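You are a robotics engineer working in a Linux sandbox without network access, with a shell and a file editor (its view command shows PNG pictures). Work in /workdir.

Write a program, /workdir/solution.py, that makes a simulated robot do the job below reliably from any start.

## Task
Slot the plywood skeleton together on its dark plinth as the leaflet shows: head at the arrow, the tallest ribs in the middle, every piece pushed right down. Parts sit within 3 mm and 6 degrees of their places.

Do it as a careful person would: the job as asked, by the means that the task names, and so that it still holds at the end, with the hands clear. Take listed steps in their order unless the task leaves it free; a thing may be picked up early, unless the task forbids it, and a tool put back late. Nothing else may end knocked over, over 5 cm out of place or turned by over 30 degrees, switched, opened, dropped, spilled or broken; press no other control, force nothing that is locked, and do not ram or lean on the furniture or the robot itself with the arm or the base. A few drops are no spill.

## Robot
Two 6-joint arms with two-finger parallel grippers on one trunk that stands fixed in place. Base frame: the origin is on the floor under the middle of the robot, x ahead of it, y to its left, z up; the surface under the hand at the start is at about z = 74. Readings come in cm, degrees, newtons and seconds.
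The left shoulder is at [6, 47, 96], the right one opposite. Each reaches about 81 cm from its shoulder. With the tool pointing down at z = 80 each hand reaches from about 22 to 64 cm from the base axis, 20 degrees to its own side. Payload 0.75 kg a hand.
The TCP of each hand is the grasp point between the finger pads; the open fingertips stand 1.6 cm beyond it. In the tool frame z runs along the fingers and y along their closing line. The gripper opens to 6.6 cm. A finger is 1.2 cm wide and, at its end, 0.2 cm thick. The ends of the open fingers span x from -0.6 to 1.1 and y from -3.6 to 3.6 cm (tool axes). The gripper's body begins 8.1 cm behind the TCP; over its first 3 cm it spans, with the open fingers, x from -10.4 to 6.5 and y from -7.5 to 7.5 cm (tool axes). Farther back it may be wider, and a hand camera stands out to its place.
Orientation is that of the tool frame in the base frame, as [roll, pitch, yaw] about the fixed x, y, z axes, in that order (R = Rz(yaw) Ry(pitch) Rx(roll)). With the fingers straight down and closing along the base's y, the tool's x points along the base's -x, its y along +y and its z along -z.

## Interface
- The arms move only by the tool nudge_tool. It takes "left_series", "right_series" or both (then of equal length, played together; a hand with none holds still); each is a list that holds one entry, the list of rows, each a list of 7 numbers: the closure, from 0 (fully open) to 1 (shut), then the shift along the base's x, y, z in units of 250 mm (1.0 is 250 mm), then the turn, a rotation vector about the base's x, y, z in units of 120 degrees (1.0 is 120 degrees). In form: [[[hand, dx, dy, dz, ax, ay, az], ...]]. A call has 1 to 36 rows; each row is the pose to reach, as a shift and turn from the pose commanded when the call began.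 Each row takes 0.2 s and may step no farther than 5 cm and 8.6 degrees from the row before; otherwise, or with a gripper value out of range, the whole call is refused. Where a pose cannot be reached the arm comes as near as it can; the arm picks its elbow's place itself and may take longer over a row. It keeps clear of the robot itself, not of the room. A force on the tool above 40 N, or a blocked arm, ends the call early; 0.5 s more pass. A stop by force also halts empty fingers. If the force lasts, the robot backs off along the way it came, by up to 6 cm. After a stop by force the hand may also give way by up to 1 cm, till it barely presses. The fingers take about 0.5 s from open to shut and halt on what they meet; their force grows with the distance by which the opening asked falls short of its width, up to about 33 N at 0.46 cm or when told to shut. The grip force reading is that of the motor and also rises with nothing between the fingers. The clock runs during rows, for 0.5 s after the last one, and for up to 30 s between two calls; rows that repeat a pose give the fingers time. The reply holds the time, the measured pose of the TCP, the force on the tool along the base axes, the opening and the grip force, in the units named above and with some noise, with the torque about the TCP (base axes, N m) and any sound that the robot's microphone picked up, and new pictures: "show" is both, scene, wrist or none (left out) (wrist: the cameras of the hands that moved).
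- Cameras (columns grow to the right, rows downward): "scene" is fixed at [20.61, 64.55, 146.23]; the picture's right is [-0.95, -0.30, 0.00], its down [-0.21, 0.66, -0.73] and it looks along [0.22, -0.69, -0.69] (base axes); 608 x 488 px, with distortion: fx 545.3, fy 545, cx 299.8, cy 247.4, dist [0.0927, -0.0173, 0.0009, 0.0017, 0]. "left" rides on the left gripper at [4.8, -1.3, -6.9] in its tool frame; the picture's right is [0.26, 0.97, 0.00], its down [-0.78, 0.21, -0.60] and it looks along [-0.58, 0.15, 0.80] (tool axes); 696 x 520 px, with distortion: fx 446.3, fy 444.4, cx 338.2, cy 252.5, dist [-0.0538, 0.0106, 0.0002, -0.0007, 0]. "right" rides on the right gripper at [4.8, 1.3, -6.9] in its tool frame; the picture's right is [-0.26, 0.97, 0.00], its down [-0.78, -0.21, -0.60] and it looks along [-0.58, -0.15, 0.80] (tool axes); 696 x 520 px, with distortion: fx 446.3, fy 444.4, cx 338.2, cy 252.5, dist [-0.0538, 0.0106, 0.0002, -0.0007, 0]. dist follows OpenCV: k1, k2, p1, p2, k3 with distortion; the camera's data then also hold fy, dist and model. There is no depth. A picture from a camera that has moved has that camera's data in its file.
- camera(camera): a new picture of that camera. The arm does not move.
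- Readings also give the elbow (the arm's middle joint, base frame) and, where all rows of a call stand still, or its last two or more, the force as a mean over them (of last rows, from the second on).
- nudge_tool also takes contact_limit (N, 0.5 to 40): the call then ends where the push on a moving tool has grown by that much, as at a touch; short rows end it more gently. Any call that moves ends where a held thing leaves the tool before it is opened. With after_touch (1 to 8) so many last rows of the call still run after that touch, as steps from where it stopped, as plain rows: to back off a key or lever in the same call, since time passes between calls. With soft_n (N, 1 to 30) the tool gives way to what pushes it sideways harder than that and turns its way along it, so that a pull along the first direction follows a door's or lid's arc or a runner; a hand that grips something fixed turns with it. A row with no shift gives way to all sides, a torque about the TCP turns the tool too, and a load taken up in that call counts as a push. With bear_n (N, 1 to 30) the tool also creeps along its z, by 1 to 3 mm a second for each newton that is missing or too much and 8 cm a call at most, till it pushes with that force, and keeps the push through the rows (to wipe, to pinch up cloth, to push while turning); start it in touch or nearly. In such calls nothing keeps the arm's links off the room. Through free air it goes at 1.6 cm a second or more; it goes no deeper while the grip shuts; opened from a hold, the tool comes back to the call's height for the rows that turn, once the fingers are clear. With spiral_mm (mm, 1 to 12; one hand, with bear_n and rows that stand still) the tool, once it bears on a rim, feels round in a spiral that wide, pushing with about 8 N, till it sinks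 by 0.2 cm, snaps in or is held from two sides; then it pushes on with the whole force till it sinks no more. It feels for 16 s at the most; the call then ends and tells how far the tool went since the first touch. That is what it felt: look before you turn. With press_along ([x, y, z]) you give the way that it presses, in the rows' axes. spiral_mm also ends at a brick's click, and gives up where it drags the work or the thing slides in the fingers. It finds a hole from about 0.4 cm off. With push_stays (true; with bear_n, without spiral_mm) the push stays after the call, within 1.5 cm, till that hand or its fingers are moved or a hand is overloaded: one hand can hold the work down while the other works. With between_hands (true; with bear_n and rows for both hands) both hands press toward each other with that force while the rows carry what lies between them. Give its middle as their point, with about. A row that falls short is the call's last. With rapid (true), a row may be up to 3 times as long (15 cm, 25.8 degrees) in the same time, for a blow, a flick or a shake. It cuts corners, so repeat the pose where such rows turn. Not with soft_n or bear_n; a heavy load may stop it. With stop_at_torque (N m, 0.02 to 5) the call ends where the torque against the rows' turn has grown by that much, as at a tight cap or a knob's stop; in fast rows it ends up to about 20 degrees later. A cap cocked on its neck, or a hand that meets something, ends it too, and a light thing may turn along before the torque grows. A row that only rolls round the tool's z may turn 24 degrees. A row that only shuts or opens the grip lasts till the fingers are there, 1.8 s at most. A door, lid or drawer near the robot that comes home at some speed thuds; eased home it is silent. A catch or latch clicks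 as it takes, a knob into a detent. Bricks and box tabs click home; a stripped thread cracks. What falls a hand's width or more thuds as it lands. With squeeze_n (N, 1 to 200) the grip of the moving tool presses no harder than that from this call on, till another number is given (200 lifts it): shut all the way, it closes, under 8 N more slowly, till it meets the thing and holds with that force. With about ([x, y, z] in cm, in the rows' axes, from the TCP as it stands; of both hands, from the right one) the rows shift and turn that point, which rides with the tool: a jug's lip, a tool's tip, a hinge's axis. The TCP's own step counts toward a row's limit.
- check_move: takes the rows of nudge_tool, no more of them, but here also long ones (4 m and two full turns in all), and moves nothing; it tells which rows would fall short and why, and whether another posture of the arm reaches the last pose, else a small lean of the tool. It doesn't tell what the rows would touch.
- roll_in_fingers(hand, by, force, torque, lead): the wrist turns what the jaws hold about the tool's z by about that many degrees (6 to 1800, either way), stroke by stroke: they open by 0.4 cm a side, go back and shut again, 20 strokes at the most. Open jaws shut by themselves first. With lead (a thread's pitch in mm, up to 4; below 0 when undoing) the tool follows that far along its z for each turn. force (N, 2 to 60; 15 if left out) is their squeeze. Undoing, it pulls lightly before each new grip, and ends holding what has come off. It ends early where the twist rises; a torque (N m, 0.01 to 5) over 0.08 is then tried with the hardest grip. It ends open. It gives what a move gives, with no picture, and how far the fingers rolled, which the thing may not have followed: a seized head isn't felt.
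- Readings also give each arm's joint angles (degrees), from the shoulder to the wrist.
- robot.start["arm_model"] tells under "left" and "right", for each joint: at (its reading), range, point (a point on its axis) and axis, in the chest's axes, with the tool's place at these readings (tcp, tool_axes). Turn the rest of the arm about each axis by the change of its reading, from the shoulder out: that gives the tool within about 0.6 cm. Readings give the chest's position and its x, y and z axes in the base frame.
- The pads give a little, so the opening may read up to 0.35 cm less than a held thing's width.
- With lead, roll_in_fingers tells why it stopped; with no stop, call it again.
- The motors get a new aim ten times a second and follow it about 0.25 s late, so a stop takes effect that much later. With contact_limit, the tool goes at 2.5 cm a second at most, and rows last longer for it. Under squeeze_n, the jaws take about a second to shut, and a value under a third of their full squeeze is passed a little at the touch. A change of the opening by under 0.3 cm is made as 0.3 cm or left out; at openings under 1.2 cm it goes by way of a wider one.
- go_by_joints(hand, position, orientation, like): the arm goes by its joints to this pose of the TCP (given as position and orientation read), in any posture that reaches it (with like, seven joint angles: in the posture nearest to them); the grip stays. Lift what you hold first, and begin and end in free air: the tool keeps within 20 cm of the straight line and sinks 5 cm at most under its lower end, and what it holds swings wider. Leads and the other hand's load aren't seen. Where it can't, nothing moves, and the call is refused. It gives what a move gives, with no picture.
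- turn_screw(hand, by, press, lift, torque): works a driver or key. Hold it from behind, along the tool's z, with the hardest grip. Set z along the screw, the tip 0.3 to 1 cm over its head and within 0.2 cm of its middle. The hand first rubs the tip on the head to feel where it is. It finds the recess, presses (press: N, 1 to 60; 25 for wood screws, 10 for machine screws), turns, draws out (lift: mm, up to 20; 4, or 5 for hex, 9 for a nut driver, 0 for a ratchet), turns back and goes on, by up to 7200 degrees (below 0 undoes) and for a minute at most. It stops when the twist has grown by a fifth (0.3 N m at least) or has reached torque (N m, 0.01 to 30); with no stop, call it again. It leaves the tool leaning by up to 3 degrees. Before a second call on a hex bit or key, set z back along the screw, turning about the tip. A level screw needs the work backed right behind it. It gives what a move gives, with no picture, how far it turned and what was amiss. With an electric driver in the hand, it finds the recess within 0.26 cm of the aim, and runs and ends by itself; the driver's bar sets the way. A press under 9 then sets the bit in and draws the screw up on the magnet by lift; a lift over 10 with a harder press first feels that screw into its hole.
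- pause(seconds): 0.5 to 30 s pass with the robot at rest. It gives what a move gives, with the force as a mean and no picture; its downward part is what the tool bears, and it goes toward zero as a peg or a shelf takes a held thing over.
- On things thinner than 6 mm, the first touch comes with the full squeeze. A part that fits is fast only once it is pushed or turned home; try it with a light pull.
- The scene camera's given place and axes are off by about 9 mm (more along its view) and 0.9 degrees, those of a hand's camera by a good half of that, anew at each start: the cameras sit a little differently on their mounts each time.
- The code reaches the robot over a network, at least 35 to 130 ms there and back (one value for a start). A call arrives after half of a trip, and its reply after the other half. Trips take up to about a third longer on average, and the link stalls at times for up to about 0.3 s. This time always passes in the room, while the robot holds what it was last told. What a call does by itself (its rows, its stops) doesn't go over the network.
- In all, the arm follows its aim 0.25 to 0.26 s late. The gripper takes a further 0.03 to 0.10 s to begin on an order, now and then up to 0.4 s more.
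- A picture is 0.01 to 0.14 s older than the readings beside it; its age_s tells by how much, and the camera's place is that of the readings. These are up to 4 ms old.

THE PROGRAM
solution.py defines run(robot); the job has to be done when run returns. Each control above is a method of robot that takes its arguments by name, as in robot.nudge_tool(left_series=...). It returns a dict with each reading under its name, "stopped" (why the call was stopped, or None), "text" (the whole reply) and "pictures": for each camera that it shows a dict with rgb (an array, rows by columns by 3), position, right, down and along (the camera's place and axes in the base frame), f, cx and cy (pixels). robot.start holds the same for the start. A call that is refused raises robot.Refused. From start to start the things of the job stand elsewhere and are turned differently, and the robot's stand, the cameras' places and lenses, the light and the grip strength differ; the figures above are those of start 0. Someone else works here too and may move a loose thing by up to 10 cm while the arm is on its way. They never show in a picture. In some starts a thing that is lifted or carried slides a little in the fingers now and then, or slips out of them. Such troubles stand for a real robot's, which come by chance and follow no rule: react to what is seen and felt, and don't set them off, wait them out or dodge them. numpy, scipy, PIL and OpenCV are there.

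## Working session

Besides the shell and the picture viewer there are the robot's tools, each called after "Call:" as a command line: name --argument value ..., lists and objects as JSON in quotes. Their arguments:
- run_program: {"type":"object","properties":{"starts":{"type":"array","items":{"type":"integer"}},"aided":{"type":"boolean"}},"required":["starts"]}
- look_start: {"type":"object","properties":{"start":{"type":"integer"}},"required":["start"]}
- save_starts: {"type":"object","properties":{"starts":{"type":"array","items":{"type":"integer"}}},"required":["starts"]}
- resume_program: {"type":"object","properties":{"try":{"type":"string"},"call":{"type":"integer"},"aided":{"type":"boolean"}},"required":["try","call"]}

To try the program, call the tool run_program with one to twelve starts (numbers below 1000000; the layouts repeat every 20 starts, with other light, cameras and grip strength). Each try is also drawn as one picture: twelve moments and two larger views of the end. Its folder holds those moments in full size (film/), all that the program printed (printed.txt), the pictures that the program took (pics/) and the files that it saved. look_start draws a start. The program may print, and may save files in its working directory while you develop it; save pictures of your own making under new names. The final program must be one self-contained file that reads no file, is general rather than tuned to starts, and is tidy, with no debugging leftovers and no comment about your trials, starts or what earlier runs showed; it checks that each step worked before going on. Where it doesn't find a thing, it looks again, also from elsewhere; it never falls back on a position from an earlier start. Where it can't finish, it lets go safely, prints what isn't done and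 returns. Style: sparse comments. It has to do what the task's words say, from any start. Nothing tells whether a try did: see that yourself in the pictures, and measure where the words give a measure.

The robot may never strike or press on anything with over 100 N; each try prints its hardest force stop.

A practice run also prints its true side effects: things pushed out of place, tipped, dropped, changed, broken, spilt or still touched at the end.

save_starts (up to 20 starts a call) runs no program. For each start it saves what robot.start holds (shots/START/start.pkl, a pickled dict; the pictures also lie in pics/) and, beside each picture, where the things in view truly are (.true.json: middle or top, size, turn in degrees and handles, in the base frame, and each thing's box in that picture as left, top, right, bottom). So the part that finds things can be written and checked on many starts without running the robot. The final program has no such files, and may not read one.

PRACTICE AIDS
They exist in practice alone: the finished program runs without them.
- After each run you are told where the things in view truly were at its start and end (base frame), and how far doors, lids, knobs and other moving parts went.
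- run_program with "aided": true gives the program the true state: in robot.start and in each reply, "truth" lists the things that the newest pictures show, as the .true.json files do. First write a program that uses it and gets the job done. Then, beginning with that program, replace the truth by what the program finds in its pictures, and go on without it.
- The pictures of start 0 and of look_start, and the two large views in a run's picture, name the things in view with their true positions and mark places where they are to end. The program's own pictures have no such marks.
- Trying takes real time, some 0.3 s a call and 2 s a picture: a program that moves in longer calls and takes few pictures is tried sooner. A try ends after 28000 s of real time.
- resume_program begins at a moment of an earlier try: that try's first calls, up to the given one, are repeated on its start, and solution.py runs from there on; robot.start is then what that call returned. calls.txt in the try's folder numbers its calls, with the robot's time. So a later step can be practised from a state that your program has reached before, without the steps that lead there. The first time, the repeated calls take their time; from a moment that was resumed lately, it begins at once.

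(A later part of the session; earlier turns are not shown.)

```bash
cd /workdir && cat src/f_find.py src/g_room.py
```

```text
# ---------------------------------------------------------------- finding things

CELL = 0.4
GRID_X, GRID_Y = np.arange(14, 82, CELL), np.arange(-60, 60, CELL)
ON_TABLE = np.array([1, 1, 0.01, 0.03, 0.03, 3.0])
IN_GROOVE = np.array([0.35, 0.04, 0.01, 1.2, 0.2, 0.6])
KIT = [name for name in SHAPES if name != 'backbone' for _ in range(1 if name == 'neck crosspiece' else 2)]


def recalled(world, views):
    """Yields the views, each with the arms as they stood when it was taken."""
    now = world.reply
    try:
        for view in views:
            world.read(view.reply)
            yield view
    finally:
        world.read(now)


def mosaic(world, views, colours, height):
    """How much each spot at that height above the table shows one of the colours."""
    total, count = 0.4 * 0.05, 0.05
    for view in recalled(world, views):
        shade = np.max([view.colours[colour] for colour in colours], 0)
        value, seen = view.plan(shade, inv(world.table.pose()) @ view.arm.camera.pose(), GRID_X[:, None], GRID_Y, height)
        total, count = total + value * seen, count + seen
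    return (total / count).astype(np.float32)


def best_places(layers, count, yaws):
    """Matches layers of (map, [(polygon, weight)]) at all places; gives scores with poses on the table."""
    reach = int(max(norm(polygon, axis=1).max() for _, areas in layers for polygon, _ in areas) / CELL) + 1
    scores = []
    for yaw in yaws:
        score = 0
        for shade, areas in layers:
            kernel = np.zeros((2 * reach + 1,) * 2, np.float32)
            for polygon, weight in areas:
                mask = np.zeros(kernel.shape, np.uint8)
                corners = (np.array(polygon) @ rot((0, 0, yaw))[:2, :2].T / CELL + reach)[:, ::-1]
                cv2.fillPoly(mask, [np.round(corners * 16).astype(np.int32)], 1, shift=4)
                kernel += mask * np.float32(weight / mask.sum())
            score = score + cv2.filter2D(shade, -1, kernel, borderType=cv2.BORDER_CONSTANT)
        scores.append(score)
    scores, places = np.array(scores), []
    for _ in range(count):
        k, i, j = np.unravel_index(scores.argmax(), scores.shape)
        places.append((scores[k, i, j], shift(GRID_X[i], GRID_Y[j]) @ turn(z=yaws[k])))
        scores[abs((yaws - yaws[k] + 180) % 360 - 180) < 25, max(i - 6, 0):i + 7, max(j - 6, 0):j + 7] = -9
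    return places


def framed(width, depth, rim=1.0):
    """A filled rectangle that counts for a match, in a frame that counts against it."""
    sides = [(rectangle(k * (width + rim + 0.4) / 2, 0, rim, depth), -0.2) for k in (1, -1)]
    sides += [(rectangle(0, k * (depth + rim + 0.4) / 2, width, rim), -0.2) for k in (1, -1)]
    return [(rectangle(0, 0, width - 0.4, depth - 0.4), 1)] + sides


def plinth_places(world, views):
    yaws = np.arange(0, 360, 4)
    layers = [(mosaic(world, views, ['brown'], 1.4), framed(22.4, 10.8)),
              (mosaic(world, views, ['white'], 1.4), [(rectangle(-4.2, -4, 6.4, 1.6), 0.5)])]
    return best_places(layers, 2, yaws)


def rack_places(world, views, body):
    shade = mosaic(world, views, ['grey', 'wood'], body.shape.top)
    return best_places([(shade, framed(body.shape.length, body.shape.width))], 4, np.arange(-90, 90, 3))


def leaflet_places(world, views):
    areas = [(rectangle(2, 0, 3.6, 41), 1), (rectangle(-2, 0, 3.6, 41), -1)]
    areas += [(rectangle(1, y, 2, 3), -0.2) for y in (-23, 23)]
    return best_places([(mosaic(world, views, ['white'], 0), areas)], 2, np.arange(-60, 61, 3))


def holder_places(world, views):
    def stripe(x0, x1, weight):
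        return [(rectangle((x0 + x1) / 2, y, x1 - x0, 0.5), weight * w) for y, w in ((0, 1), (2.5, -0.25), (-2.5, -0.25))]

    upper = stripe(-15, 10, 1) + stripe(13, 18, -0.2) + stripe(-20, -16.5, -0.2)
    lower = stripe(8, 16, 0.4) + stripe(-18, -13, -0.2)
    layers = [(mosaic(world, views, ['wood'], z), areas) for z, areas in ((3.8, upper), (1.5, lower))]
    return best_places(layers, 4, np.arange(0, 360, 3))


def shown(view, shape, T):
    """A measure of how much of the shape is in the picture."""
    u = view.pixels(apply(inv(view.arm.camera.pose()) @ T, shape.points))
    return np.mean(view.inside(u) & view.at(view.free, u)) * np.ptp(u, axis=0).max() ** 0.3


def confirm(world, views, body, places, fitted, sigma=1.0, least=0.55):
    """Puts the body at that one of the places where its edges fit best."""
    def fit(place):
        body.attach(world.table, place, ON_TABLE * (sigma, sigma, 1, 1, 1, sigma))
        return sum(share or 0 for view in recalled(world, views) for share in world.observe(view, fitted).values())

    before, best, every = world.snapshot(), (least, None), views
    for _, place in places:
        if any(other.parent is world.table and other is not body and other.shape.colour != 'wood' and
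               other.shape.distance(apply(inv(other.local()) @ place, [(0, 0, 1)]), 2) < 2 for other in world.bodies):
            continue
        T = world.table.pose() @ place @ fitted[0].offset(body)
        ranks = [shown(view, fitted[0].shape, T) for view in recalled(world, every)]
        views = [every[i] for i in np.argsort(ranks)[::-1][:3]]
        score = fit(place) / len(views)
        if score > best[0]:
            best = score, world.snapshot()
        world.restore(before)
    if best[1]:
        world.restore(best[1])
    return bool(best[1])


def name_parts(world, views, racks):
    """Matches the kit's pieces to the outlines that stand in the racks' grooves."""
    x, z = np.meshgrid(np.arange(-5, 5, 0.2), np.arange(1.3, 13, 0.2))
    grooves = [(rack, shift(0, y, rack.shape.floor)) for rack in racks for y in rack.shape.grooves]
    wood = [[] for _ in grooves]
    for view in recalled(world, views):
        for found, (rack, local) in zip(wood, grooves):
            value, seen = view.plan(view.colours['wood'], inv(rack.pose() @ local) @ view.arm.camera.pose(), x, 0, z)
            found.append(np.where(seen, value, 0.8))
    wood = [np.sort(found, 0)[:2].mean(0) - 0.5 for found in wood]

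    def mask(name, way, along):
        corners = (SHAPES[name].outline * (way, 1) + (along + 5, -1.3)) / 0.2
        return cv2.fillPoly(np.zeros(x.shape, np.uint8), [np.round(corners * 16).astype(np.int32)], 1, shift=4)

    stands = [(way, along) for way in (1, -1) for along in np.arange(-2.4, 2.5, 0.2)]
    scores = {name: np.einsum('gij,sij->gs', wood, [mask(name, *stand) for stand in stands]) for name in set(KIT)}
    table = np.array([scores[name].max(1) for name in KIT])
    parts = []
    for k, g in zip(*linear_sum_assignment(-table)):
        name, (rack, local) = KIT[k], grooves[g]
        way, along = stands[scores[name][g].argmax()]
        flipped = 180 * (way < 0 and name == 'skull half')
        parts.append(world.add(name, SHAPES[name]).attach(rack, local @ shift(along) @ turn(z=flipped), IN_GROOVE))
    return parts


def face_arrow(world, views, body):
    """Turns the plinth round if its white arrow shows at the other end."""
    inner = np.array([[4, 1, 1], [2, 2, 2], [1, 3, 2], [1, 2, 3]]) @ np.array(ARROW) / 6
    contrast = 0
    for view in recalled(world, views):
        camera = inv(body.pose()) @ view.arm.camera.pose()
        for way in (1, -1):
            white, seen = view.plan(view.colours['white'], camera, *(way * inner.T), 1.4)
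            contrast += way * (white * seen).sum()
    if contrast < 0:
        body.attach(world.table, body.local() @ turn(z=180), ON_TABLE * 0.3)
    return abs(contrast) > 1.5


def find_plinth(world, views, body):
    """Finds the plinth in one view, then brings the others into line with it, which calibrates the arms."""
    found = [(plinth_places(world, [view]), view) for view in views]
    before, best = world.snapshot(), (0.5, None)
    for places, first in sorted(found, key=lambda item: -item[0][0][0])[:4]:
        if confirm(world, [first], body, places, [body], 3, 0.85):
            shares = {}
            for least in (0.88, 0.88, 0.7):
                ranks = [shown(view, body.shape, body.pose()) for view in recalled(world, views)]
                rest = [views[i] for i in np.argsort(ranks)[::-1] if not shares.get(views[i])]
                shares.update({view: world.observe(view, [body], least)[body] for view in recalled(world, rest)})
            score = min(np.mean([share for view, share in shares.items() if share is not None and view.arm is arm] or 0)
                        for arm in world.arms)
            best = max(best, (score, world.snapshot()), key=lambda item: item[0])
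        world.restore(before)
        if best[0] > 0.85:
            break
    if best[1]:
        world.restore(best[1])
    return bool(best[1]) and face_arrow(world, views, body)


def find_rack(world, views, body):
    """Finds a rack, and then how far it extends."""
    body.shape = rack(7)
    if not confirm(world, views, body, rack_places(world, views, body), [body]):
        return False
    options = [(rack(count), shift(y=3.6 * k)) for count, ks in ((7, (-1, 0, 1)), (8, (-1.5, -0.5, 0.5, 1.5))) for k in ks]
    scores = np.zeros(len(options))
    for view in recalled(world, views):
        if world.observe(view, [body])[body]:
            scores += [world.evidence(view, body, *option) for option in options]
    body.shape, local = options[scores.argmax()]
    body.attach(world.table, body.local() @ local, ON_TABLE * 0.2)
    return True


# ---------------------------------------------------------------- ways through the room

class Room:
    """What an arm has to keep clear of."""

    def __init__(self, arm, without=(), more=(), alone=False):
        world, other = arm.world, arm.world.other(arm)
        things = [(body.shape, body.pose()) for body in world.known() if body.parent is not arm and body not in without]
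        things += more
        self.things = [(shape, inv(T)) for shape, T in things]
        corners = [apply(T, np.vstack([face for face, _ in shape.faces])) for shape, T in things]
        self.boxes = np.array([(c.min(0), c.max(0)) for c in corners]).reshape(-1, 2, 3)
        self.floor = world.table.pose()[2, 3]
        self.top = max([c[:, 2].max() for c, (shape, _) in zip(corners, things) if shape.colour == 'wood'], default=90)
        self.arm, self.others = arm, []
        if not alone:
            self.avoid(other, [other.q])

    def avoid(self, other, postures):
        hands = np.vstack([apply(other.hand(q)[0], other.cloud()) for q in postures])
        self.others = [(cKDTree(hands), 2.5), (cKDTree(np.vstack([other.links(q) for q in postures])), 7)]

    def apart(self, q):
        """How far the arm's links keep from the other arm."""
        links = self.arm.links(q)
        return min([tree.query(links)[0].min() - thickness - 4.5 for tree, thickness in self.others], default=9)

    def clearance(self, points, within=4.0):
        least = min(within, points[:, 2].min() - self.floor)
        near = ((self.boxes[:, 0] < points.max(0) + least) & (self.boxes[:, 1] > points.min(0) - least)).all(1)
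        for i in np.flatnonzero(near):
            low, high = self.boxes[i]
            close = points[((points > low - max(least, 0)) & (points < high + max(least, 0))).all(1)]
            if len(close):
                least = min(least, self.things[i][0].distance(apply(self.things[i][1], close), max(least, 0.01)))
        for tree, thickness in self.others:
            least = min(least, tree.query(points[::2], distance_upper_bound=within + thickness)[0].min() - thickness)
        return least


def within_reach(arm, T):
    """The pose, drawn toward the shoulder if it lies too far out."""
    way = apply(T, WRIST) - arm.pivots[1]
    far = np.sqrt(max((LONGEST - 1.5) ** 2 - way[2] ** 2, 100))
    return pose(way * (1, 1, 0) * min(far / norm(way[:2]) - 1, 0)) @ T


def routes(arm, goal, room, cloud):
    """Lists of poses to pass on the way, the likelier ones first."""
    here, random = arm.pose(), np.random.default_rng(0)
    if norm(offset(here, goal) * (1, 1, 0.3, 0.2, 0.2, 0.2)) < 8:
        yield []

    def climb(T, level):
        height = max(level - apply(T, cloud)[:, 2].min(), 0)
        return [within_reach(arm, raised(T, h)) for h in (min(height, 3), height)]

    for level in room.top + np.array([2.5, -1.5, 6, -5]):
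        yield climb(here, level) + climb(goal, level)[::-1]
    for _ in range(60):
        level, aside = room.top + random.uniform(-4, 8), pose(random.normal((-6, 8 * arm.sign, 0), (7, 7, 0)))
        ends = [climb(T, level) for T in (here, goal)]
        middle = [within_reach(arm, aside @ end[1]) for end in ends]
        yield ends[0][:random.integers(3)] + middle + ends[1][:random.integers(3)][::-1]


def paced(arm, vias, end, room, cloud, margins):
    """Rows of joint angles through the vias, shorter where things are near; None if the way is not free."""
    corners = [arm.q]
    for T in vias:
        corners.append(arm.solve(T, corners[-1] if len(corners) <= (len(vias) + 1) // 2 else end)[0])
    corners.append(end)
    marks = np.array([apply(arm.hand(q)[0], box((0, 6), (0, 6), (0, -20))) for q in corners])
    lengths = np.maximum(norm(np.diff(marks, axis=0), axis=2).max(1), abs(np.diff(corners, axis=0)).max(1) / 2.2)
    along = np.r_[0, np.cumsum(lengths + 1e-6)]
    path, s, step = [], 0, 0.8
    while s < along[-1]:
        s = min(s + step, along[-1])
        path.append(np.array([np.interp(s, along, angles) for angles in np.transpose(corners)]))
        free = min(room.clearance(apply(arm.hand(path[-1])[0], cloud)), room.apart(path[-1]))
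        if free < min(1.8, margins[0] - 0.25 + 0.1 * s, margins[1] - 0.25 + 0.1 * (along[-1] - s)):
            return None
        step = min(np.clip(free, 0.8, 3.4), step + 0.7, 0.8 + 0.4 * (along[-1] - s))
    return path


def travel(arm, goal):
    end = arm.reach(goal)
    if end is None:
        raise Trouble(f'the {arm.side} arm cannot reach there')
    room, cloud = Room(arm), arm.cloud()
    margins = [min(room.clearance(apply(T, cloud)), room.apart(q)) for T, q in ((arm.pose(), arm.q), (goal, end))]
    for vias in routes(arm, goal, room, cloud):
        path = paced(arm, vias, end, room, cloud, margins)
        if path:
            return arm.glide(path)
    raise Trouble(f'the {arm.side} arm finds no free way')


def park(arm):
    goal = hand_at((30, 34 * arm.sign, 103), -25 * arm.sign, 5)
    if arm.miss(goal) > 3:
        travel(arm, goal)


def make_way(arm, poses):
    """Sends the other arm off if it stands near the way through these poses."""
    room, cloud = Room(arm, arm.world.bodies), arm.cloud()
    postures = [arm.q] + [arm.solve(within_reach(arm, raised(T, h)), arm.home)[0] for T in poses for h in (10, 0)]
    passed = [q for a, b in zip(postures, postures[1:]) for q in np.linspace(a, b, 5)[1:]]
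    if min(min(room.clearance(apply(arm.hand(q)[0], cloud), 2), room.apart(q)) for q in passed) < 2:
        park(arm.world.other(arm))


def looking_at(arm, point, yaw, dip, distance):
    """The hand's pose that shows the point a little below the open fingers."""
    camera = pose(point) @ turn(z=yaw) @ turn(y=90 + dip) @ shift(z=-distance) @ turn(y=-7) @ turn(z=90)
    return camera @ inv(arm.camera.local())


def vantage(arm, point, subjects, keep_off=(), unlike=()):
    """A free pose from which the camera measures the subjects well about that point."""
    world, other = arm.world, arm.world.other(arm)
    room, cloud, scene = Room(arm), arm.cloud(), world.known()
    room.avoid(other, [other.q] + [other.solve(T, other.q)[0] for T in keep_off])
    ground = room.boxes[[shape.colour != 'white' for shape, _ in room.things], :, 1]
    way = np.array(point) - arm.pivots[1]
    ahead, options = np.arctan2(way[1], way[0]) / RAD, []
    for aside, dip in itertools.product((0, -20, 20, -40, 40), (28, 42, 58)):
        for distance in (15, 18, 22, 27, 33):
            T = looking_at(arm, point, ahead + aside, dip, distance)
            P = apply(T, cloud)
            unknown = (P[:, 1] < ground.min()) | (P[:, 1] > ground.max()) | (P[:, 0] < 16)
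            if P[unknown, 2].min(initial=999) > room.floor + 13 and P[:, 0].min() > 12 and \
                    room.clearance(P, 2.1) > 2 and (q := arm.reach(T)) is not None and room.apart(q) > 2:
                options.append(T)
                break

    def doubt(T):
        to_camera, view, total = inv(T @ arm.camera.local()), arm.view, 0
        items = [(body.shape, body.pose()) for body in scene] + arm.pieces(T) + other.pieces()
        view.render([(shape, to_camera @ M) for shape, M in items])
        for group in subjects:
            information = np.diag(np.repeat((1.0, 0.05), 3))
            for body in group:
                M = to_camera @ body.pose()
                P, N, _ = view.samples(body.shape, M, scene.index(body), real=False)
                if len(P) >= 20:
                    G = (view.motion(apply(body.pose(), P) - point, to_camera @ pose(point))[1] * N[..., None]).sum(1)
                    information += G.T @ G / max(1, len(P) / 80)
            total += np.sqrt(np.diag(np.linalg.inv(information)) @ (1, 1, 1, 0.003, 0.003, 0.003))
        return total * (1 + 3 * any(norm(offset(T, old)[3:]) < 25 for old in unlike))

    if not options:
        raise Trouble(f'the {arm.side} camera finds no place to look from')
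    return min(options, key=doubt)
```

```bash
cd /workdir && cat src/h_plan.py src/i_job.py; cat dev/mk.sh dev/rec.py dev/trace.py dev/tr.sh
```

```text
# ---------------------------------------------------------------- places and grips

class Place:
    """Where a piece is to sit on a base. It first meets something `lead` above that, near its point `seat`."""

    def __init__(self, name, base, nominal, seat, lead, supports=()):
        self.name, self.base, self.nominal, self.lead, self.supports = name, base, nominal, lead, supports
        self.seat, self.part = np.array([0, 0, seat]), None

    def pose(self):
        shifts = []
        for support in self.supports:
            joint = apply(inv(support.nominal) @ self.nominal, self.seat) * (1, 0, 1)
            shifts.append(apply(support.part.local(), joint) - apply(support.nominal, joint))
        return self.base.pose() @ pose(np.mean(shifts or [np.zeros(3)], 0)) @ self.nominal

    def error(self, part):
        return untwist(about(-self.seat, inv(self.pose()) @ part.pose()))


def leaflet_steps(base):
    def across(name, x, z, seat, lead, supports=()):
        return Place(name, base, shift(x, 0, z) @ turn(z=90), seat, lead, supports)

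    legs = [across('pair of legs', x, 0.5, 0, 0.9) for x in (-9, 9)]
    spine = [Place('backbone', base, shift(z=5), 1, 2.6, legs)]
    ribs = [[across(name, way * x, 4, 3.6, 2.8, spine) for way in (-1, 1)] for name, x in zip(RIBS, (1, 3, 5, 7))]
    tails = [across('tail bone', x, z, 1.5, 2.8, spine) for x, z in ((14, 4.2), (11.6, 5.2))]
    neck = [across('neck crosspiece', -13.4, 7.2, 1.4, 2.4, spine)]
    skulls = [Place('skull half', base, shift(-13.4, y, 7.6), 1.4, 2.4, neck) for y in (-1.4, 1.4)]
    return [legs, spine, *ribs, tails[:1], tails[1:], neck, skulls]


def groove_places(part, rack):
    """The rack's grooves that are free for the piece."""
    taken = [body.local()[1, 3] for body in part.world.bodies if body.parent is rack and body is not part]
    middle = (part.shape.outline[:, 0].max() + part.shape.outline[:, 0].min()) / 2
    return [Place(part.name, rack, shift(0, y, rack.shape.floor) @ turn(z=yaw) @ shift(-middle), 0,
                  rack.shape.top - rack.shape.floor)
            for y in rack.shape.grooves if all(abs(y - other) > 1 for other in taken) for yaw in (0, 180)]


# Spots to grip, in the piece's plane: x, z, the width across its edges (0: by its faces) and a cost.
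SPOTS = {name: [(0, height - 1.5, 1.35, 0)] * (height > 8) + [(0, height - 1.3, 0, 0.6), (1.5, 3.6, 0, 0.9), (1.9, 2.8, 0, 1.1)]
         for name, height in RIBS.items()}
SPOTS.update({'pair of legs': [(0, 4.2, 0, 0), (1.8, 4.2, 0, 0.6)],
              'backbone': [(x, 2.05, 0, (x / 6) ** 2) for x in (0, 2, -2, 4, -4, 6, -6)],
              'tail bone': [(0, 3.3, 0, 0), (1.15, 1.5, 0, 0.8)],
              'neck crosspiece': [(0, 1.4, 5, 0), (1.5, 1, 0, 0.8)],
              'skull half': [(-0.3, 2.7, 0, 0), (-1.3, 2.5, 0, 0.3), (-2.9, 1.9, 0, 0.8)]})


class Grip:
    """The hand's pose in the piece's frame. A leaning hand turns the piece square to its pads."""

    def __init__(self, held, lean, width, cost):
        self.held, self.local, self.cost = held, held @ turn(x=lean), cost
        self.by_edges, self.width = width > 0, width or PLY
        self.opening, self.release = min(self.width + 1.3, OPEN), self.width + 0.65


def grips(name):
    symmetric = name not in ('backbone', 'skull half')
    leans = (0, 5, -5, 10, -10, 15, -15) if name == 'backbone' else (0,)
    for (x, z, width, cost), yaw, tilt, lean in itertools.product(SPOTS[name], (0, 180), range(0, 61, 5), leans):
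        for side in (1, -1) if symmetric and x else (1,):
            held = hand_at((side * x, 0, z), yaw + 90 * (width > 0), tilt)
            yield Grip(held, lean, width, cost + (tilt / 45) ** 2 + (lean / 7) ** 2)


class Move:
    """One arm takes a piece with a grip and brings it to a place, perhaps turned round."""

    def __init__(self, arm, part, grip, place, flip, cost):
        self.arm, self.part, self.grip, self.place, self.flip, self.cost = arm, part, grip, place, flip, cost


def best_move(arm, part, start, places, limit=9.0):
    """The cheapest way for the arm to bring the piece from the start pose to one of the places."""
    flips = [np.eye(4)] + [turn(z=180)] * (part.name not in ('backbone', 'skull half'))
    targets = [(place, flip, place.pose() @ flip) for place in places for flip in flips]
    options = []
    for grip in grips(part.name):
        first = [raised(start @ grip.local, h) for h in (0, 2.5)]
        far = max(map(arm.stretch, first))
        for place, flip, target in targets if far < LONGEST + 2 else ():
            second = [raised(target @ grip.held, h) for h in (0.15, place.lead + 1.2)]
            stretch = max(far, *map(arm.stretch, second))
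            way = second[0][:3, 3] - arm.pivots[1]
            twisted = [norm(rotvec(T[:3, :3] @ hand_at(way, np.arctan2(way[1], way[0]) / RAD, 20)[:3, :3].T))
                       for T in (first[0], second[0])]
            if stretch < LONGEST + 2:
                cost = grip.cost + ramp(stretch, 54, 62) ** 2 * 1.5 + (max(twisted) / 130) ** 2
                options.append((Move(arm, part, grip, place, flip, cost), first + second))
    room, best, seen = Room(arm, [part], [(part.shape, start)], True), None, {}
    empty = Room(arm, [part], alone=True)
    for move, poses in sorted(options, key=lambda option: option[0].cost):
        if move.cost > (best.cost if best else limit):
            break
        if move.grip not in seen:
            cloud = arm.cloud(move.grip.opening, False)
            free = min(room.clearance(apply(T, cloud), 0.6) for T in poses[:2])
            seen[move.grip] = free if free > 0.2 and all(arm.reach(T) is not None for T in poses[:2]) else -1
        free = seen[move.grip]
        if free > 0.2:
            cloud = arm.cloud(move.grip.release, False)
            free = min(free, *(empty.clearance(apply(T, cloud), 0.6) for T in poses[2:]))
        move.cost += 3 * (0.6 - free)
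        if free > 0.1 and move.cost < (best.cost if best else limit) and all(arm.reach(T) is not None for T in poses[2:]):
            best = move
    return best


def plan(world, parts, places, racks):
    """The moves that bring one of the pieces to one of the places, by way of a free groove if need be."""
    def direct(part, start):
        return [move for move in (best_move(arm, part, start, places) for arm in world.arms) if move]

    plans = [[move] for part in parts for move in direct(part, part.pose())]
    for part in parts if min([moves[0].cost for moves in plans], default=9) > 3.5 else ():
        grooves = [groove for rack in racks for groove in groove_places(part, rack)]
        for groove in sorted(grooves, key=lambda groove: abs(groove.pose()[1, 3]))[:6]:
            for last in direct(part, groove.pose()):
                first = best_move(world.other(last.arm), part, part.pose(), [groove])
                plans += [[first, last]] if first else []
    if not plans:
        raise Trouble(f'no arm can bring the {places[0].name} to its place')
    return min(plans, key=lambda moves: sum(move.cost + 1 for move in moves))


# ---------------------------------------------------------------- the job

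# Places of the left hand for a look over the table, with heading and tilt; the right hand mirrors them.
SURVEY = [((36, 12, 101), -30, -5), ((19, 12, 102), -15, 8), ((19, 32, 102), -15, 8), ((33, 44, 102), -100, 10),
          ((50, 26, 98), -100, 5)]
BY_FACES, BY_EDGES = np.array([0.15, 0.05, 0.15, 1.5, 2, 1.5]), np.array([0.05, 0.15, 0.15, 3, 1.5, 2])
SEATED = np.array([0.06, 0.06, 0.15, 1.5, 1.2, 1.5])
NUDGED = np.array([0.15, 0.15, 0.005, 0.02, 0.02, 0.7])
LEAN = 10


class Job:
    def __init__(self, robot):
        self.world = world = World(robot)
        self.plinth, self.holder = world.add('plinth', plinth()), world.add('holder', holder())
        self.leaflet = world.add('leaflet', leaflet())
        self.racks = [world.add('rack', rack(7)) for _ in range(2)]
        self.parts = [world.add('backbone', SHAPES['backbone'])]
        self.parts[0].attach(self.holder, shift(z=self.holder.shape.floor), IN_GROOVE)
        self.steps = leaflet_steps(self.plinth)
        for arm in world.arms:
            world.find_mount(world.look(arm, robot.start['pictures'][arm.side]))

    def look_round(self, stray):
        views, random = [], np.random.default_rng(stray)
        for arm in self.world.arms:
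            park(self.world.other(arm))
            for (x, y, z), yaw, tilt in SURVEY:
                aside = random.uniform(-1, 1, 4) * (4, 6, 2, 15) * (stray > 0)
                T = hand_at((x, y * arm.sign, z) + aside[:3], yaw * arm.sign + aside[3], tilt)
                if arm.reach(T) is not None:
                    travel(arm, T)
                    views.append(self.world.look(arm))
        return views

    def survey(self):
        world, spine = self.world, self.parts[0]
        views = self.look_round(0)
        if not find_plinth(world, views, self.plinth):
            raise Trouble('the plinth was not found')
        for body in self.racks:
            if not find_rack(world, views, body):
                raise Trouble('a rack was not found')
        if not confirm(world, views, self.holder, holder_places(world, views), [spine]):
            raise Trouble('the backbone was not found')
        confirm(world, views, self.leaflet, leaflet_places(world, views), [self.leaflet])
        for view in recalled(world, views):
            world.observe(view, [self.plinth, *self.racks, spine, self.holder])
        self.parts += name_parts(world, views, self.racks)
        for view in recalled(world, views):
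            world.observe(view, self.parts[1:])

    def see(self, arm, base, *more):
        """Takes a picture, and fits the base, what stands on it and the further things to it."""
        world = self.world
        bodies = [base, *(body for body in world.bodies if body.parent is base and body not in more), *more]
        for body in bodies:
            body.loosen(NUDGED * 0.05 if body is base else SEATED * 0.1)
        return world.observe(world.look(arm), bodies)

    def pick(self, move):
        arm, part, grip, world = move.arm, move.part, move.grip, self.world
        base = part.parent

        def hand(height):
            return raised(part.pose() @ grip.local, height)

        make_way(arm, [hand(0)])
        room, cloud = Room(arm), arm.cloud(OPEN)
        above = next(T for T in (within_reach(arm, hand(h)) for h in np.arange(4, 30, 1.5))
                     if room.clearance(apply(T, cloud)) > 2)
        travel(arm, above)
        if arm.gap < OPEN - 0.5:
            arm.jaws(OPEN)
        base.loosen(NUDGED)
        shares = self.see(arm, base, part)
        if not (shares[base] or shares[part]) or shares[part] == 0:
            raise Trouble(f'the {part.name} is not where it was')
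        arm.jaws(grip.opening)
        travel(arm, hand(2.5))
        arm.settle(hand(2.5), 0.2, tries=2)
        arm.move(hand(0.05), 0.7)
        arm.settle(hand(0), 0.13, tries=3)
        spot, sigma = grip.held[:3, 3], BY_EDGES if grip.by_edges else BY_FACES
        arm.jaws(0)
        if not -0.4 < arm.gap - grip.width < 0.25:
            raise Trouble(f'the fingers did not close on the {part.name}')
        slip = untwist(about(-spot, grip.local @ inv(arm.pose()) @ part.pose()))
        slip *= (0, 1, 1, 1, 0, 0) if grip.by_edges else (1, 0, 1, 0, 1, 0)
        part.attach(arm, inv(grip.held) @ about(spot, twist(slip)) @ move.flip, sigma, apply(move.flip, spot))
        move.spot, move.sigma = apply(move.flip, spot), sigma
        arm.move(raised(arm.pose(), 2.5), 0.6)
        base.loosen(NUDGED)

    def put(self, move):
        Fitting(self, move).run()

    def build(self):
        for step in self.steps:
            while free := [place for place in step if not place.part]:
                loose = [part for part in self.parts if part.name == free[0].name and part.parent is not self.plinth]
                for move in plan(self.world, loose, free, self.racks):
                    self.pick(move)
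                    self.put(move)


class Fitting:
    """Sets a held piece into its place, while the other hand's camera watches."""

    def __init__(self, job, move):
        self.job, self.world, self.move = job, job.world, move
        self.arm, self.part, self.place = move.arm, move.part, move.place
        self.watcher, self.base, self.lead = self.world.other(self.arm), self.place.base, self.place.lead
        T = self.place.pose()
        self.way = np.sign(T[:3, 1] @ (self.arm.pivots[1] - T[:3, 3]))
        self.slant = (0, 0) if self.place.supports else (-0.28, LEAN)

    def hand(self, lift, aside=0.0, lean=0.0):
        leaning = about((0, self.way * PLY / 2, 0), turn(x=-self.way * lean))
        return self.place.pose() @ shift(0, self.way * aside, lift) @ leaning @ inv(self.part.local())

    def settle(self, goal, tries, free=True):
        self.arm.settle(goal, 0.08, apply(self.part.local(), self.place.seat), tries, free)

    def look(self, touched=True):
        """Gives the piece's shift and turn from its place."""
        if touched:
            self.base.loosen(NUDGED)
            self.part.loosen(self.move.sigma, self.move.spot)
            self.world.P[self.arm.wander, self.arm.wander] += np.diag(WANDER ** 2)
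            for support in self.place.supports:
                support.part.loosen(SEATED, support.seat)
        for arm in (self.watcher, self.arm)[:1 + (self.move.grip.by_edges or not touched)]:
            self.job.see(arm, self.base, self.part)
        return self.place.error(self.part) * (1, self.way, 1, 1, 1, 1)

    def arrive(self):
        arm, world = self.arm, self.world
        room, cloud = Room(arm, alone=True), arm.cloud()
        poses = [within_reach(arm, self.hand(self.lead + h, *self.slant)) for h in np.arange(1.5, 30)]
        above = next(T for T in poses if room.clearance(apply(T, cloud)) > 0.9)
        make_way(arm, [above])
        travel(arm, above)
        standing = [self.base] + [body for body in world.bodies if body.parent is self.base]
        point = apply(self.place.pose(), self.place.seat + (0, 0, self.lead))
        travel(self.watcher, vantage(self.watcher, point, [[self.part], standing],
                                     [self.hand(self.lead, *self.slant), self.hand(0)]))
        if self.watcher.gap < OPEN - 0.5:
            self.watcher.jaws(OPEN)
        self.base.loosen(NUDGED)
        self.look(False)

    def hover(self):
        self.arm.move(self.hand(self.lead + 0.45, *self.slant))
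        self.look(False)
        self.settle(self.hand(self.lead + 0.4, *self.slant), 5)

    def into_slot(self):
        self.arm.move(self.hand(1.5), 0.4, False)
        self.look()
        self.settle(self.hand(1.45), 3, False)
        self.arm.move(self.hand(0.1), 0.3, False)
        return self.look()[2] < 0.6

    def into_mortise(self):
        """Leans the piece so that its lower edge dips in, slides it to the far wall and rights it there."""
        def glide(*stations):
            self.arm.follow([self.hand(self.lead + z, y, lean) for y, z, lean in stations], False)

        glide(*((y, z, LEAN) for y, z in ((-0.28, 0.1), (-0.26, -0.15), (-0.1, -0.3), (0.15, -0.4), (0.4, -0.45))))
        push = 0.4
        while (error := self.look())[1] < -0.07 and push < 1:
            push += 0.3
            glide((push, -0.45, LEAN))
        if abs(error[0]) > 0.22 or abs(error[1]) > 0.2:
            return False
        glide(*((push * k, z, lean) for k, z, lean in
                ((1, -0.5, 8), (0.9, -0.55, 6), (0.8, -0.6, 4), (0.7, -0.7, 2), (0.5, -0.8, 0), (0.2, -0.9, 0))))
        return self.look()[2] < self.lead - 0.3

    def run(self):
        arm, part, place, base = self.arm, self.part, self.place, self.base
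        self.arrive()
        for _ in range(8):
            self.hover()
            if self.into_slot() if place.supports else self.into_mortise():
                break
            arm.move(raised(arm.pose(), self.lead + 0.5 - place.error(part)[2]), 0.5, False)
        else:
            raise Trouble(f'the {part.name} does not go in')
        arm.move(self.hand(-0.3), 0.3, False)
        arm.jaws(self.move.grip.release)
        place.part = part.attach(base, inv(base.pose()) @ place.pose(), SEATED * 1.5, place.seat)
        base.loosen(NUDGED)
        arm.move(within_reach(arm, raised(arm.pose(), 3)), 0.7)
        self.job.see(self.watcher, base, part)


def run(robot):
    job = Job(robot)
    job.survey()
    job.build()
#!/bin/sh
cd /workdir; cat src/[a-y]_*.py dev/rec.py dev/trace.py > solution.py; for x in "$@"; do echo "$x" >> solution.py; done; python -m py_compile solution.py


# ---- dev only
import pickle, time, os, traceback
np.set_printoptions(precision=2, suppress=True, linewidth=170)
def _pack(r):
    r = dict(r)
    r['pictures'] = {k: dict(p, rgb=cv2.imencode('.png', p['rgb'], [cv2.IMWRITE_PNG_COMPRESSION, 1])[1]) for k, p in r.get('pictures', {}).items()}
    return r
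def _unpack(r):
    r = dict(r)
    r['pictures'] = {k: dict(p, rgb=cv2.imdecode(p['rgb'], 1)) for k, p in r.get('pictures', {}).items()}
    return r
def read_log(path):
    out = []
    with open(path, 'rb') as f:
        try:
            while True:
                x = pickle.load(f); out += x if isinstance(x, list) else [x]
        except EOFError: return out
class Log(list):
    def append(s, e):
        if not hasattr(s, 'f'): s.f = open('log.pkl' if os.getcwd() != '/workdir' else os.devnull, 'wb')
        pickle.dump(e, s.f); s.f.flush(); list.append(s, None)
class Recorder:
    def __init__(s, robot, replay=None, upto=None):
        s.robot, s.log, s.old = robot, Log(), []
        s.Refused = getattr(robot, 'Refused', KeyError)
        if replay:
            s.old = read_log(replay)[:None if upto is None else upto + 1]
        s.start = _unpack(s.old[0][2]) if s.old else robot.start
        s.log.append(('start', {}, _pack(s.start)))
    def __getattr__(s, name):
        def call(**kw):
            n = len(s.log)
            if n < len(s.old):
                if s.old[n][0] != name or set(s.old[n][1]) != set(kw): raise SystemExit('replay differs at %d: %s %s' % (n, name, list(kw)))
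                s.log.append(s.old[n]); return _unpack(s.old[n][2])
            if s.robot is None: raise SystemExit('replay ended')
            r = getattr(s.robot, name)(**kw); s.log.append((name, kw, _pack(r))); return r
        return call
    def save(s): pass


# ---- dev tracing
LOG = open('trace.txt', 'w', buffering=1) if os.getcwd() != '/workdir' else open('/workdir/tmp/trace.txt', 'w', buffering=1)
SEE = 'see' if os.getcwd() != '/workdir' else '/workdir/tmp/see'
os.makedirs(SEE, exist_ok=True)
class Dbg: move = None; n = 0; job = None
def F(v, k=2): return ' '.join('%.*f' % (k, x) for x in np.ravel(v))
def E6(e): return F(e[:3] * 10, 1) + ' |' + F(e[3:], 1)
def note(*a):
    w = Dbg.job.world
    print('%d %.0fs' % (len(w.robot.log) - 1, w.reply['time_s']), *a, file=LOG)
def _overlay(world, view, point=None):
    scene = world.known(); world.draw(view, scene); C = inv(view.arm.camera.pose())
    im = (255 * (view.rgb / 255.) ** .75).astype(np.uint8)
    for i, b in enumerate(scene):
        M = C @ b.pose(); P = view.samples(b.shape, M, i, 5)[0]
        for x, y in np.round(view.pixels(apply(M, P))).astype(int): im[y, x] = (0, 255, 255) if b.shape.colour == 'wood' else (255, 0, 255)
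    return im[::-1, ::-1, ::-1]
def wrap(cls, name):
    def deco(f):
        old = getattr(cls, name); setattr(cls, name, lambda *a, **k: f(old, *a, **k))
    return deco
def show(m):
    L = m.grip.held
    return '%s %s%s(%.0f,%.0f)t%.0f c%.1f' % (m.part.name, m.arm.side[0].upper(), 'e' if m.grip.by_edges else 'f', L[0, 3], L[2, 3], np.arccos(-L[2, 2]) / RAD, m.cost)
@wrap(Job, '__init__')
def _(old, job, robot): Dbg.job = job; old(job, robot)
@wrap(Job, 'see')
def _(old, job, arm, base, *more):
    s = old(job, arm, base, *more); m = Dbg.move; n = len(job.world.robot.log) - 1
    cv2.imwrite('%s/%04d.jpg' % (SEE, n), _overlay(job.world, arm.view), [1, 88])
    e = ''
    if m and base is m.place.base and m.part.parent in (base, m.arm): e = ' err ' + E6(m.place.error(m.part)) + ' sd ' + F(job.world.doubt(m.part, base, m.place.seat)[:3] * 10, 1) + ' base ' + F(base.local()[:2, 3]) + ' %.1f' % heading(base.local())
    note(' see', arm.side[0], ''.join('-' if v is None else 'X' if v == 0 else str(min(int(v * 10), 9)) for v in s.values()) + e)
    return s
@wrap(Job, 'pick')
def _(old, job, m, *a):
    Dbg.move = None; note('PICK', show(m)); old(job, m, *a); note(' gap %.2f' % m.arm.gap, E6(untwist(m.grip.held @ m.part.local() @ m.flip)))
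@wrap(Job, 'put')
def _(old, job, m, *a):
    Dbg.move = m; note('PUT', m.place.base.name, F(m.place.nominal[:2, 3], 1)); old(job, m, *a)
@wrap(Arm, 'glide')
def _(old, arm, path, *a, **k):
    old(arm, path, *a, **k); m = Dbg.move
    if m and m.arm is arm and m.part.parent is arm:
        note('  mv%d lag %s q %s -> %s' % (len(path), F(offset(arm.hand(path[-1])[0], arm.pose())[:3] * 10, 1), F(arm.q - path[-1], 1), E6(m.place.error(m.part))))
_run = run
def run(robot):
    t = time.time(); robot = Recorder(robot, *REPLAY)
    try: _run(robot)
    except Exception: print(traceback.format_exc().splitlines()[-1]); traceback.print_exc(file=LOG)
    finally: robot.save(); print('real %.0f cpu %.0f' % (time.time() - t, time.process_time()))
import sys
REPLAY = ()
#!/bin/sh
# tr.sh run from to : compact trace
awk -v a=$2 -v b=$3 '$1+0>=a && $1+0<=b && $2~/s$/' /workdir/runs/$1/trace.txt | sed -E 's/ q [-0-9. ]+->/ ->/; s/ sd [0-9. ]+base/ b/; s/^([0-9]+) [0-9]+s +/\1 /; s/-0\.0 /0 /g; s/ 0\.0 / 0 /g' | cut -c1-130
```

```bash
cd /workdir && dev/mk.sh && wc -l solution.py
```

```text
1632 solution.py
```

Call:
run_program --starts '[3,9,14,5,0,7]'

```text
start 3: the program ran to its end; ended at 430 s after 321 calls; force stops 0; side effects: dn rib5 is still touched; picture: runs/011_start3/film.png
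truly, at the start (base frame, cm): dark plinth middle [41.6, 5.8, 74.7], turned -86.0 degrees; pair of legs middle [28.4, 14.2, 78.0], turned -88.0 degrees; pair of legs middle [26.5, -3.1, 78.0], turned -90.0 degrees; backbone middle [58.0, 7.8, 77.0], turned -99.0 degrees; shortest rib middle [27.7, 32.2, 78.0], turned -88.0 degrees; short rib middle [26.4, -17.5, 78.9], turned -90.0 degrees; tall rib middle [28.1, 21.4, 79.8], turned -88.0 degrees; tallest rib middle [27.4, 39.4, 80.7], turned -88.0 degrees; tallest rib middle [26.4, -10.3, 80.7], turned -90.0 degrees; tall rib middle [26.4, -21.1, 79.8], turned -90.0 degrees; short rib middle [28.0, 25.0, 78.9], turned -88.0 degrees; shortest rib middle [28.2, 17.8, 78.0], turned -88.0 degrees; tail bone middle [27.6, 35.8, 76.5], turned -88.0 degrees; tail bone middle [26.4, -13.9, 76.5], turned -90.0 degrees; neck crosspiece middle [26.5, -6.7, 75.9], turned -90.0 degrees; skull half middle [27.8, 28.6, 76.3], turned 2.0 degrees
truly, at the end (base frame, cm): dark plinth middle [41.6, 5.8, 74.7], turned -86.0 degrees; pair of legs middle [41.1, 14.8, 78.0], turned -86.0 degrees; pair of legs middle [42.2, -3.1, 78.0], turned -86.0 degrees; backbone middle [41.7, 4.6, 80.8], turned -87.0 degrees; shortest rib middle [27.7, 32.2, 78.0], turned -88.0 degrees; short rib middle [26.4, -17.5, 78.9], turned -90.0 degrees; tall rib middle [41.4, 8.9, 83.3], turned -87.0 degrees; tallest rib middle [41.6, 6.8, 84.2], turned -87.0 degrees; tallest rib middle [41.7, 4.8, 84.2], turned -87.0 degrees; tall rib middle [41.8, 3.3, 86.6], turned -87.0 degrees; short rib middle [28.0, 25.0, 78.9], turned -88.0 degrees; shortest rib middle [28.2, 17.8, 78.0], turned -88.0 degrees; tail bone middle [27.6, 35.8, 76.5], turned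 -88.0 degrees; tail bone middle [26.4, -13.9, 76.5], turned -90.0 degrees; neck crosspiece middle [26.5, -6.7, 75.9], turned -90.0 degrees; skull half middle [27.8, 28.6, 76.3], turned 2.0 degrees
<run_path>.Trouble: the tall rib does not go in
real 507 cpu 64

start 9: the program ran to its end; ended at 639 s after 425 calls; force stops 0; side effects: none; picture: runs/011_start9/film.png
truly, at the start (base frame, cm): dark plinth middle [47.5, -13.7, 74.7], turned -99.0 degrees; pair of legs middle [33.4, -2.1, 78.0], turned -91.0 degrees; pair of legs middle [32.0, -9.8, 78.0], turned -91.0 degrees; backbone middle [58.8, -12.2, 77.0], turned -90.0 degrees; shortest rib middle [33.9, 15.9, 78.0], turned -91.0 degrees; short rib middle [31.7, -24.2, 78.9], turned -91.0 degrees; tall rib middle [33.6, 5.1, 79.8], turned -91.0 degrees; tallest rib middle [34.0, 23.1, 80.7], turned -91.0 degrees; tallest rib middle [31.8, -17.0, 80.7], turned -91.0 degrees; tall rib middle [31.6, -27.8, 79.8], turned -91.0 degrees; short rib middle [33.7, 8.7, 78.9], turned -91.0 degrees; shortest rib middle [33.5, 1.5, 78.0], turned -91.0 degrees; tail bone middle [34.0, 19.5, 76.5], turned -91.0 degrees; tail bone middle [31.7, -20.6, 76.5], turned -91.0 degrees; neck crosspiece middle [31.9, -13.4, 75.9], turned -91.0 degrees; skull half middle [33.7, 12.3, 76.3], turned -1.0 degrees
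truly, at the end (base frame, cm): dark plinth middle [47.6, -13.7, 74.7], turned -99.0 degrees; pair of legs middle [46.1, -22.6, 78.0], turned -99.0 degrees; pair of legs middle [49.0, -4.8, 78.0], turned -99.0 degrees; backbone middle [47.4, -14.9, 80.8], turned -99.0 degrees; shortest rib middle [48.7, -6.8, 81.5], turned -99.0 degrees; short rib middle [46.7, -18.7, 82.4], turned -99.0 degrees; tall rib middle [48.0, -10.8, 83.3], turned -99.0 degrees; tallest rib middle [47.7, -12.7, 84.2], turned -99.0 degrees; tallest rib middle [47.4, -14.7, 84.2], turned -99.0 degrees; tall rib middle [47.1, -16.7, 83.3], turned -99.0 degrees; short rib middle [48.4, -8.8, 82.4], turned -99.0 degrees; shortest rib middle [46.4, -20.6, 81.5], turned -97.0 degrees; tail bone middle [33.6, 1.5, 76.5], turned -90.0 degrees; tail bone middle [45.3, -27.5, 80.2], turned -99.0 degrees; neck crosspiece middle [31.9, -13.4, 75.9], turned -91.0 degrees; skull half middle [33.7, 12.3, 76.3], turned -1.0 degrees
<run_path>.Trouble: the tail bone is not where it was
real 649 cpu 71

start 14: the program ran to its end; ended at 937 s after 639 calls; force stops 0; side effects: none; picture: runs/011_start14/film.png
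truly, at the start (base frame, cm): dark plinth middle [47.9, -4.1, 74.7], turned -90.0 degrees; pair of legs middle [34.2, 5.7, 78.0], turned -92.0 degrees; pair of legs middle [34.4, -10.5, 78.0], turned -90.0 degrees; backbone middle [58.6, 5.4, 77.0], turned -96.0 degrees; shortest rib middle [34.8, 23.7, 78.0], turned -92.0 degrees; short rib middle [34.5, -24.9, 78.9], turned -90.0 degrees; tall rib middle [34.4, 12.9, 79.8], turned -92.0 degrees; tallest rib middle [35.1, 30.9, 80.7], turned -92.0 degrees; tallest rib middle [34.4, -17.7, 80.7], turned -90.0 degrees; tall rib middle [34.5, -28.5, 79.8], turned -90.0 degrees; short rib middle [34.6, 16.5, 78.9], turned -92.0 degrees; shortest rib middle [34.3, 9.3, 78.0], turned -92.0 degrees; tail bone middle [35.0, 27.3, 76.5], turned -92.0 degrees; tail bone middle [34.5, -21.3, 76.5], turned -90.0 degrees; neck crosspiece middle [34.4, -14.1, 75.9], turned -90.0 degrees; skull half middle [34.7, 20.1, 76.3], turned -2.0 degrees
truly, at the end (base frame, cm): dark plinth middle [47.9, -4.1, 74.7], turned -90.0 degrees; pair of legs middle [47.9, 4.9, 78.0], turned -90.0 degrees; pair of legs middle [47.8, -13.1, 78.0], turned -90.0 degrees; backbone middle [47.9, -5.3, 80.8], turned -90.0 degrees; short rib middle [47.9, -9.1, 82.4], turned -90.0 degrees; tall rib middle [47.9, -1.1, 83.3], turned -90.0 degrees; tallest rib middle [47.9, -3.1, 84.2], turned -90.0 degrees; tallest rib middle [47.9, -5.1, 84.2], turned -90.0 degrees; tall rib middle [47.9, -7.1, 83.3], turned -90.0 degrees; short rib middle [47.9, 0.9, 82.4], turned -90.0 degrees; shortest rib middle [47.9, 2.9, 81.5], turned -88.0 degrees; tail bone middle [47.8, -15.7, 81.2], turned -91.0 degrees; tail bone middle [47.8, -18.1, 80.2], turned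 -91.0 degrees; neck crosspiece middle [48.0, 9.3, 82.6], turned -90.0 degrees; skull half middle [46.6, 10.5, 83.3], turned -90.0 degrees; skull half middle [49.4, 10.5, 83.3], turned -91.0 degrees
real 948 cpu 97

start 5: the program ran to its end; ended at 960 s after 642 calls; force stops 0; side effects: none; picture: runs/011_start5/film.png
truly, at the start (base frame, cm): dark plinth middle [43.5, -4.3, 74.7], turned -87.0 degrees; pair of legs middle [44.1, 11.9, 78.0], turned -70.0 degrees; pair of legs middle [28.4, -6.4, 78.0], turned -95.0 degrees; backbone middle [55.5, -0.1, 77.0], turned -88.0 degrees; shortest rib middle [37.9, 28.8, 78.0], turned -70.0 degrees; short rib middle [27.1, -20.8, 78.9], turned -95.0 degrees; tall rib middle [41.6, 18.7, 79.8], turned -70.0 degrees; tallest rib middle [35.5, 35.6, 80.7], turned -70.0 degrees; tallest rib middle [27.8, -13.6, 80.7], turned -95.0 degrees; tall rib middle [26.8, -24.4, 79.8], turned -95.0 degrees; short rib middle [40.4, 22.1, 78.9], turned -70.0 degrees; shortest rib middle [42.8, 15.3, 78.0], turned -70.0 degrees; tail bone middle [36.7, 32.2, 76.5], turned -70.0 degrees; tail bone middle [27.4, -17.2, 76.5], turned -95.0 degrees; neck crosspiece middle [28.1, -10.0, 75.9], turned -95.0 degrees; skull half middle [39.1, 25.4, 76.3], turned 20.0 degrees
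truly, at the end (base frame, cm): dark plinth middle [43.6, -4.3, 74.7], turned -87.0 degrees; pair of legs middle [43.2, 4.7, 78.0], turned -87.0 degrees; pair of legs middle [44.0, -13.3, 78.0], turned -87.0 degrees; backbone middle [43.6, -5.5, 80.8], turned -88.0 degrees; shortest rib middle [43.3, 2.7, 81.5], turned -87.0 degrees; short rib middle [43.8, -9.3, 82.4], turned -89.0 degrees; tall rib middle [43.4, -1.3, 83.3], turned -87.0 degrees; tallest rib middle [43.5, -3.3, 84.2], turned -88.0 degrees; tallest rib middle [43.6, -5.3, 84.2], turned -88.0 degrees; tall rib middle [43.7, -7.3, 83.3], turned -88.0 degrees; short rib middle [43.3, 0.7, 82.4], turned -87.0 degrees; shortest rib middle [43.9, -11.3, 81.5], turned -88.0 degrees; tail bone middle [44.1, -15.9, 81.2], turned -87.0 degrees; tail bone middle [44.2, -18.3, 80.2], turned -87.0 degrees; neck crosspiece middle [43.0, 9.1, 82.6], turned -87.0 degrees; skull half middle [44.3, 10.4, 83.3], turned -88.0 degrees
real 1025 cpu 111

start 0: the program ran to its end; ended at 905 s after 651 calls; force stops 0; side effects: none; picture: runs/011_start0/film.png
truly, at the start (base frame, cm): dark plinth middle [47.2, -5.7, 74.7], turned -96.0 degrees; pair of legs middle [32.9, 1.0, 78.0], turned -89.0 degrees; pair of legs middle [33.2, -9.5, 78.0], turned -94.0 degrees; backbone middle [59.1, -8.3, 77.0], turned -88.0 degrees; shortest rib middle [32.4, 19.0, 78.0], turned -89.0 degrees; short rib middle [32.3, -23.9, 78.9], turned -94.0 degrees; tall rib middle [32.7, 8.2, 79.8], turned -89.0 degrees; tallest rib middle [32.3, 26.2, 80.7], turned -89.0 degrees; tallest rib middle [32.7, -16.7, 80.7], turned -94.0 degrees; tall rib middle [32.0, -27.5, 79.8], turned -94.0 degrees; short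 rib middle [32.6, 11.8, 78.9], turned -89.0 degrees; shortest rib middle [32.8, 4.6, 78.0], turned -89.0 degrees; tail bone middle [32.3, 22.6, 76.5], turned -89.0 degrees; tail bone middle [32.5, -20.3, 76.5], turned -94.0 degrees; neck crosspiece middle [33.0, -13.1, 75.9], turned -94.0 degrees; skull half middle [32.5, 15.4, 76.3], turned 1.0 degrees
truly, at the end (base frame, cm): dark plinth middle [47.2, -5.7, 74.7], turned -96.0 degrees; pair of legs middle [47.6, 3.2, 78.9], turned -95.0 degrees; pair of legs middle [46.3, -14.7, 78.0], turned -96.0 degrees; backbone middle [46.8, -7.1, 81.2], turned -94.0 degrees; shortest rib middle [47.4, 1.0, 82.3], turned -94.0 degrees; short rib middle [46.5, -10.9, 82.6], turned -94.0 degrees; tall rib middle [47.1, -3.0, 83.9], turned -94.0 degrees; tallest rib middle [47.0, -5.0, 84.7], turned -94.0 degrees; tallest rib middle [46.8, -7.0, 84.6], turned -94.0 degrees; tall rib middle [46.7, -9.0, 83.6], turned -94.0 degrees; short rib middle [47.3, -1.0, 83.1], turned -94.0 degrees; shortest rib middle [46.4, -12.9, 81.6], turned -94.0 degrees; tail bone middle [46.1, -17.5, 81.1], turned -94.0 degrees; tail bone middle [45.9, -19.8, 80.0], turned -94.0 degrees; neck crosspiece middle [47.9, 7.4, 83.7], turned -94.0 degrees; skull half middle [47.1, 8.6, 85.5], turned -96.0 degrees
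real 933 cpu 109

start 7: the program ran to its end; ended at 452 s after 295 calls; force stops 0; side effects: none; picture: runs/011_start7/film.png
truly, at the start (base frame, cm): dark plinth middle [42.2, 5.4, 74.7], turned -97.0 degrees; pair of legs middle [28.3, 11.6, 78.0], turned -90.0 degrees; pair of legs middle [27.4, -3.0, 78.0], turned -93.0 degrees; backbone middle [55.4, 12.6, 77.0], turned -104.0 degrees; shortest rib middle [28.5, 29.6, 78.0], turned -90.0 degrees; short rib middle [26.7, -17.4, 78.9], turned -93.0 degrees; tall rib middle [28.4, 18.8, 79.8], turned -90.0 degrees; tallest rib middle [28.5, 36.8, 80.7], turned -90.0 degrees; tallest rib middle [27.0, -10.2, 80.7], turned -93.0 degrees; tall rib middle [26.5, -21.0, 79.8], turned -93.0 degrees; short rib middle [28.4, 22.4, 78.9], turned -90.0 degrees; shortest rib middle [28.4, 15.2, 78.0], turned -90.0 degrees; tail bone middle [28.5, 33.2, 76.5], turned -90.0 degrees; tail bone middle [26.9, -13.8, 76.5], turned -93.0 degrees; neck crosspiece middle [27.2, -6.6, 75.9], turned -93.0 degrees; skull half middle [28.4, 26.0, 76.3], turned 0.0 degrees
truly, at the end (base frame, cm): dark plinth middle [42.2, 5.5, 74.7], turned -97.0 degrees; pair of legs middle [41.1, -3.5, 78.0], turned -97.0 degrees; pair of legs middle [43.4, 14.4, 78.0], turned -97.0 degrees; backbone middle [42.1, 4.3, 80.8], turned -97.0 degrees; shortest rib middle [28.5, 29.6, 78.0], turned -90.0 degrees; short rib middle [41.6, 0.5, 82.4], turned -97.0 degrees; tall rib middle [42.7, 8.4, 83.3], turned -97.0 degrees; tallest rib middle [42.4, 6.4, 84.2], turned -97.0 degrees; tallest rib middle [42.1, 4.5, 84.2], turned -97.0 degrees; tall rib middle [41.9, 2.5, 83.3], turned -97.0 degrees; short rib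 middle [42.9, 10.4, 82.4], turned -98.0 degrees; shortest rib middle [28.4, 15.2, 78.0], turned -90.0 degrees; tail bone middle [28.5, 33.2, 76.5], turned -90.0 degrees; tail bone middle [26.9, -13.8, 76.5], turned -93.0 degrees; neck crosspiece middle [27.2, -6.6, 75.9], turned -93.0 degrees; skull half middle [28.4, 26.0, 76.3], turned 0.0 degrees
<run_path>.Trouble: the left arm was stopped: out of reach
real 452 cpu 54
```

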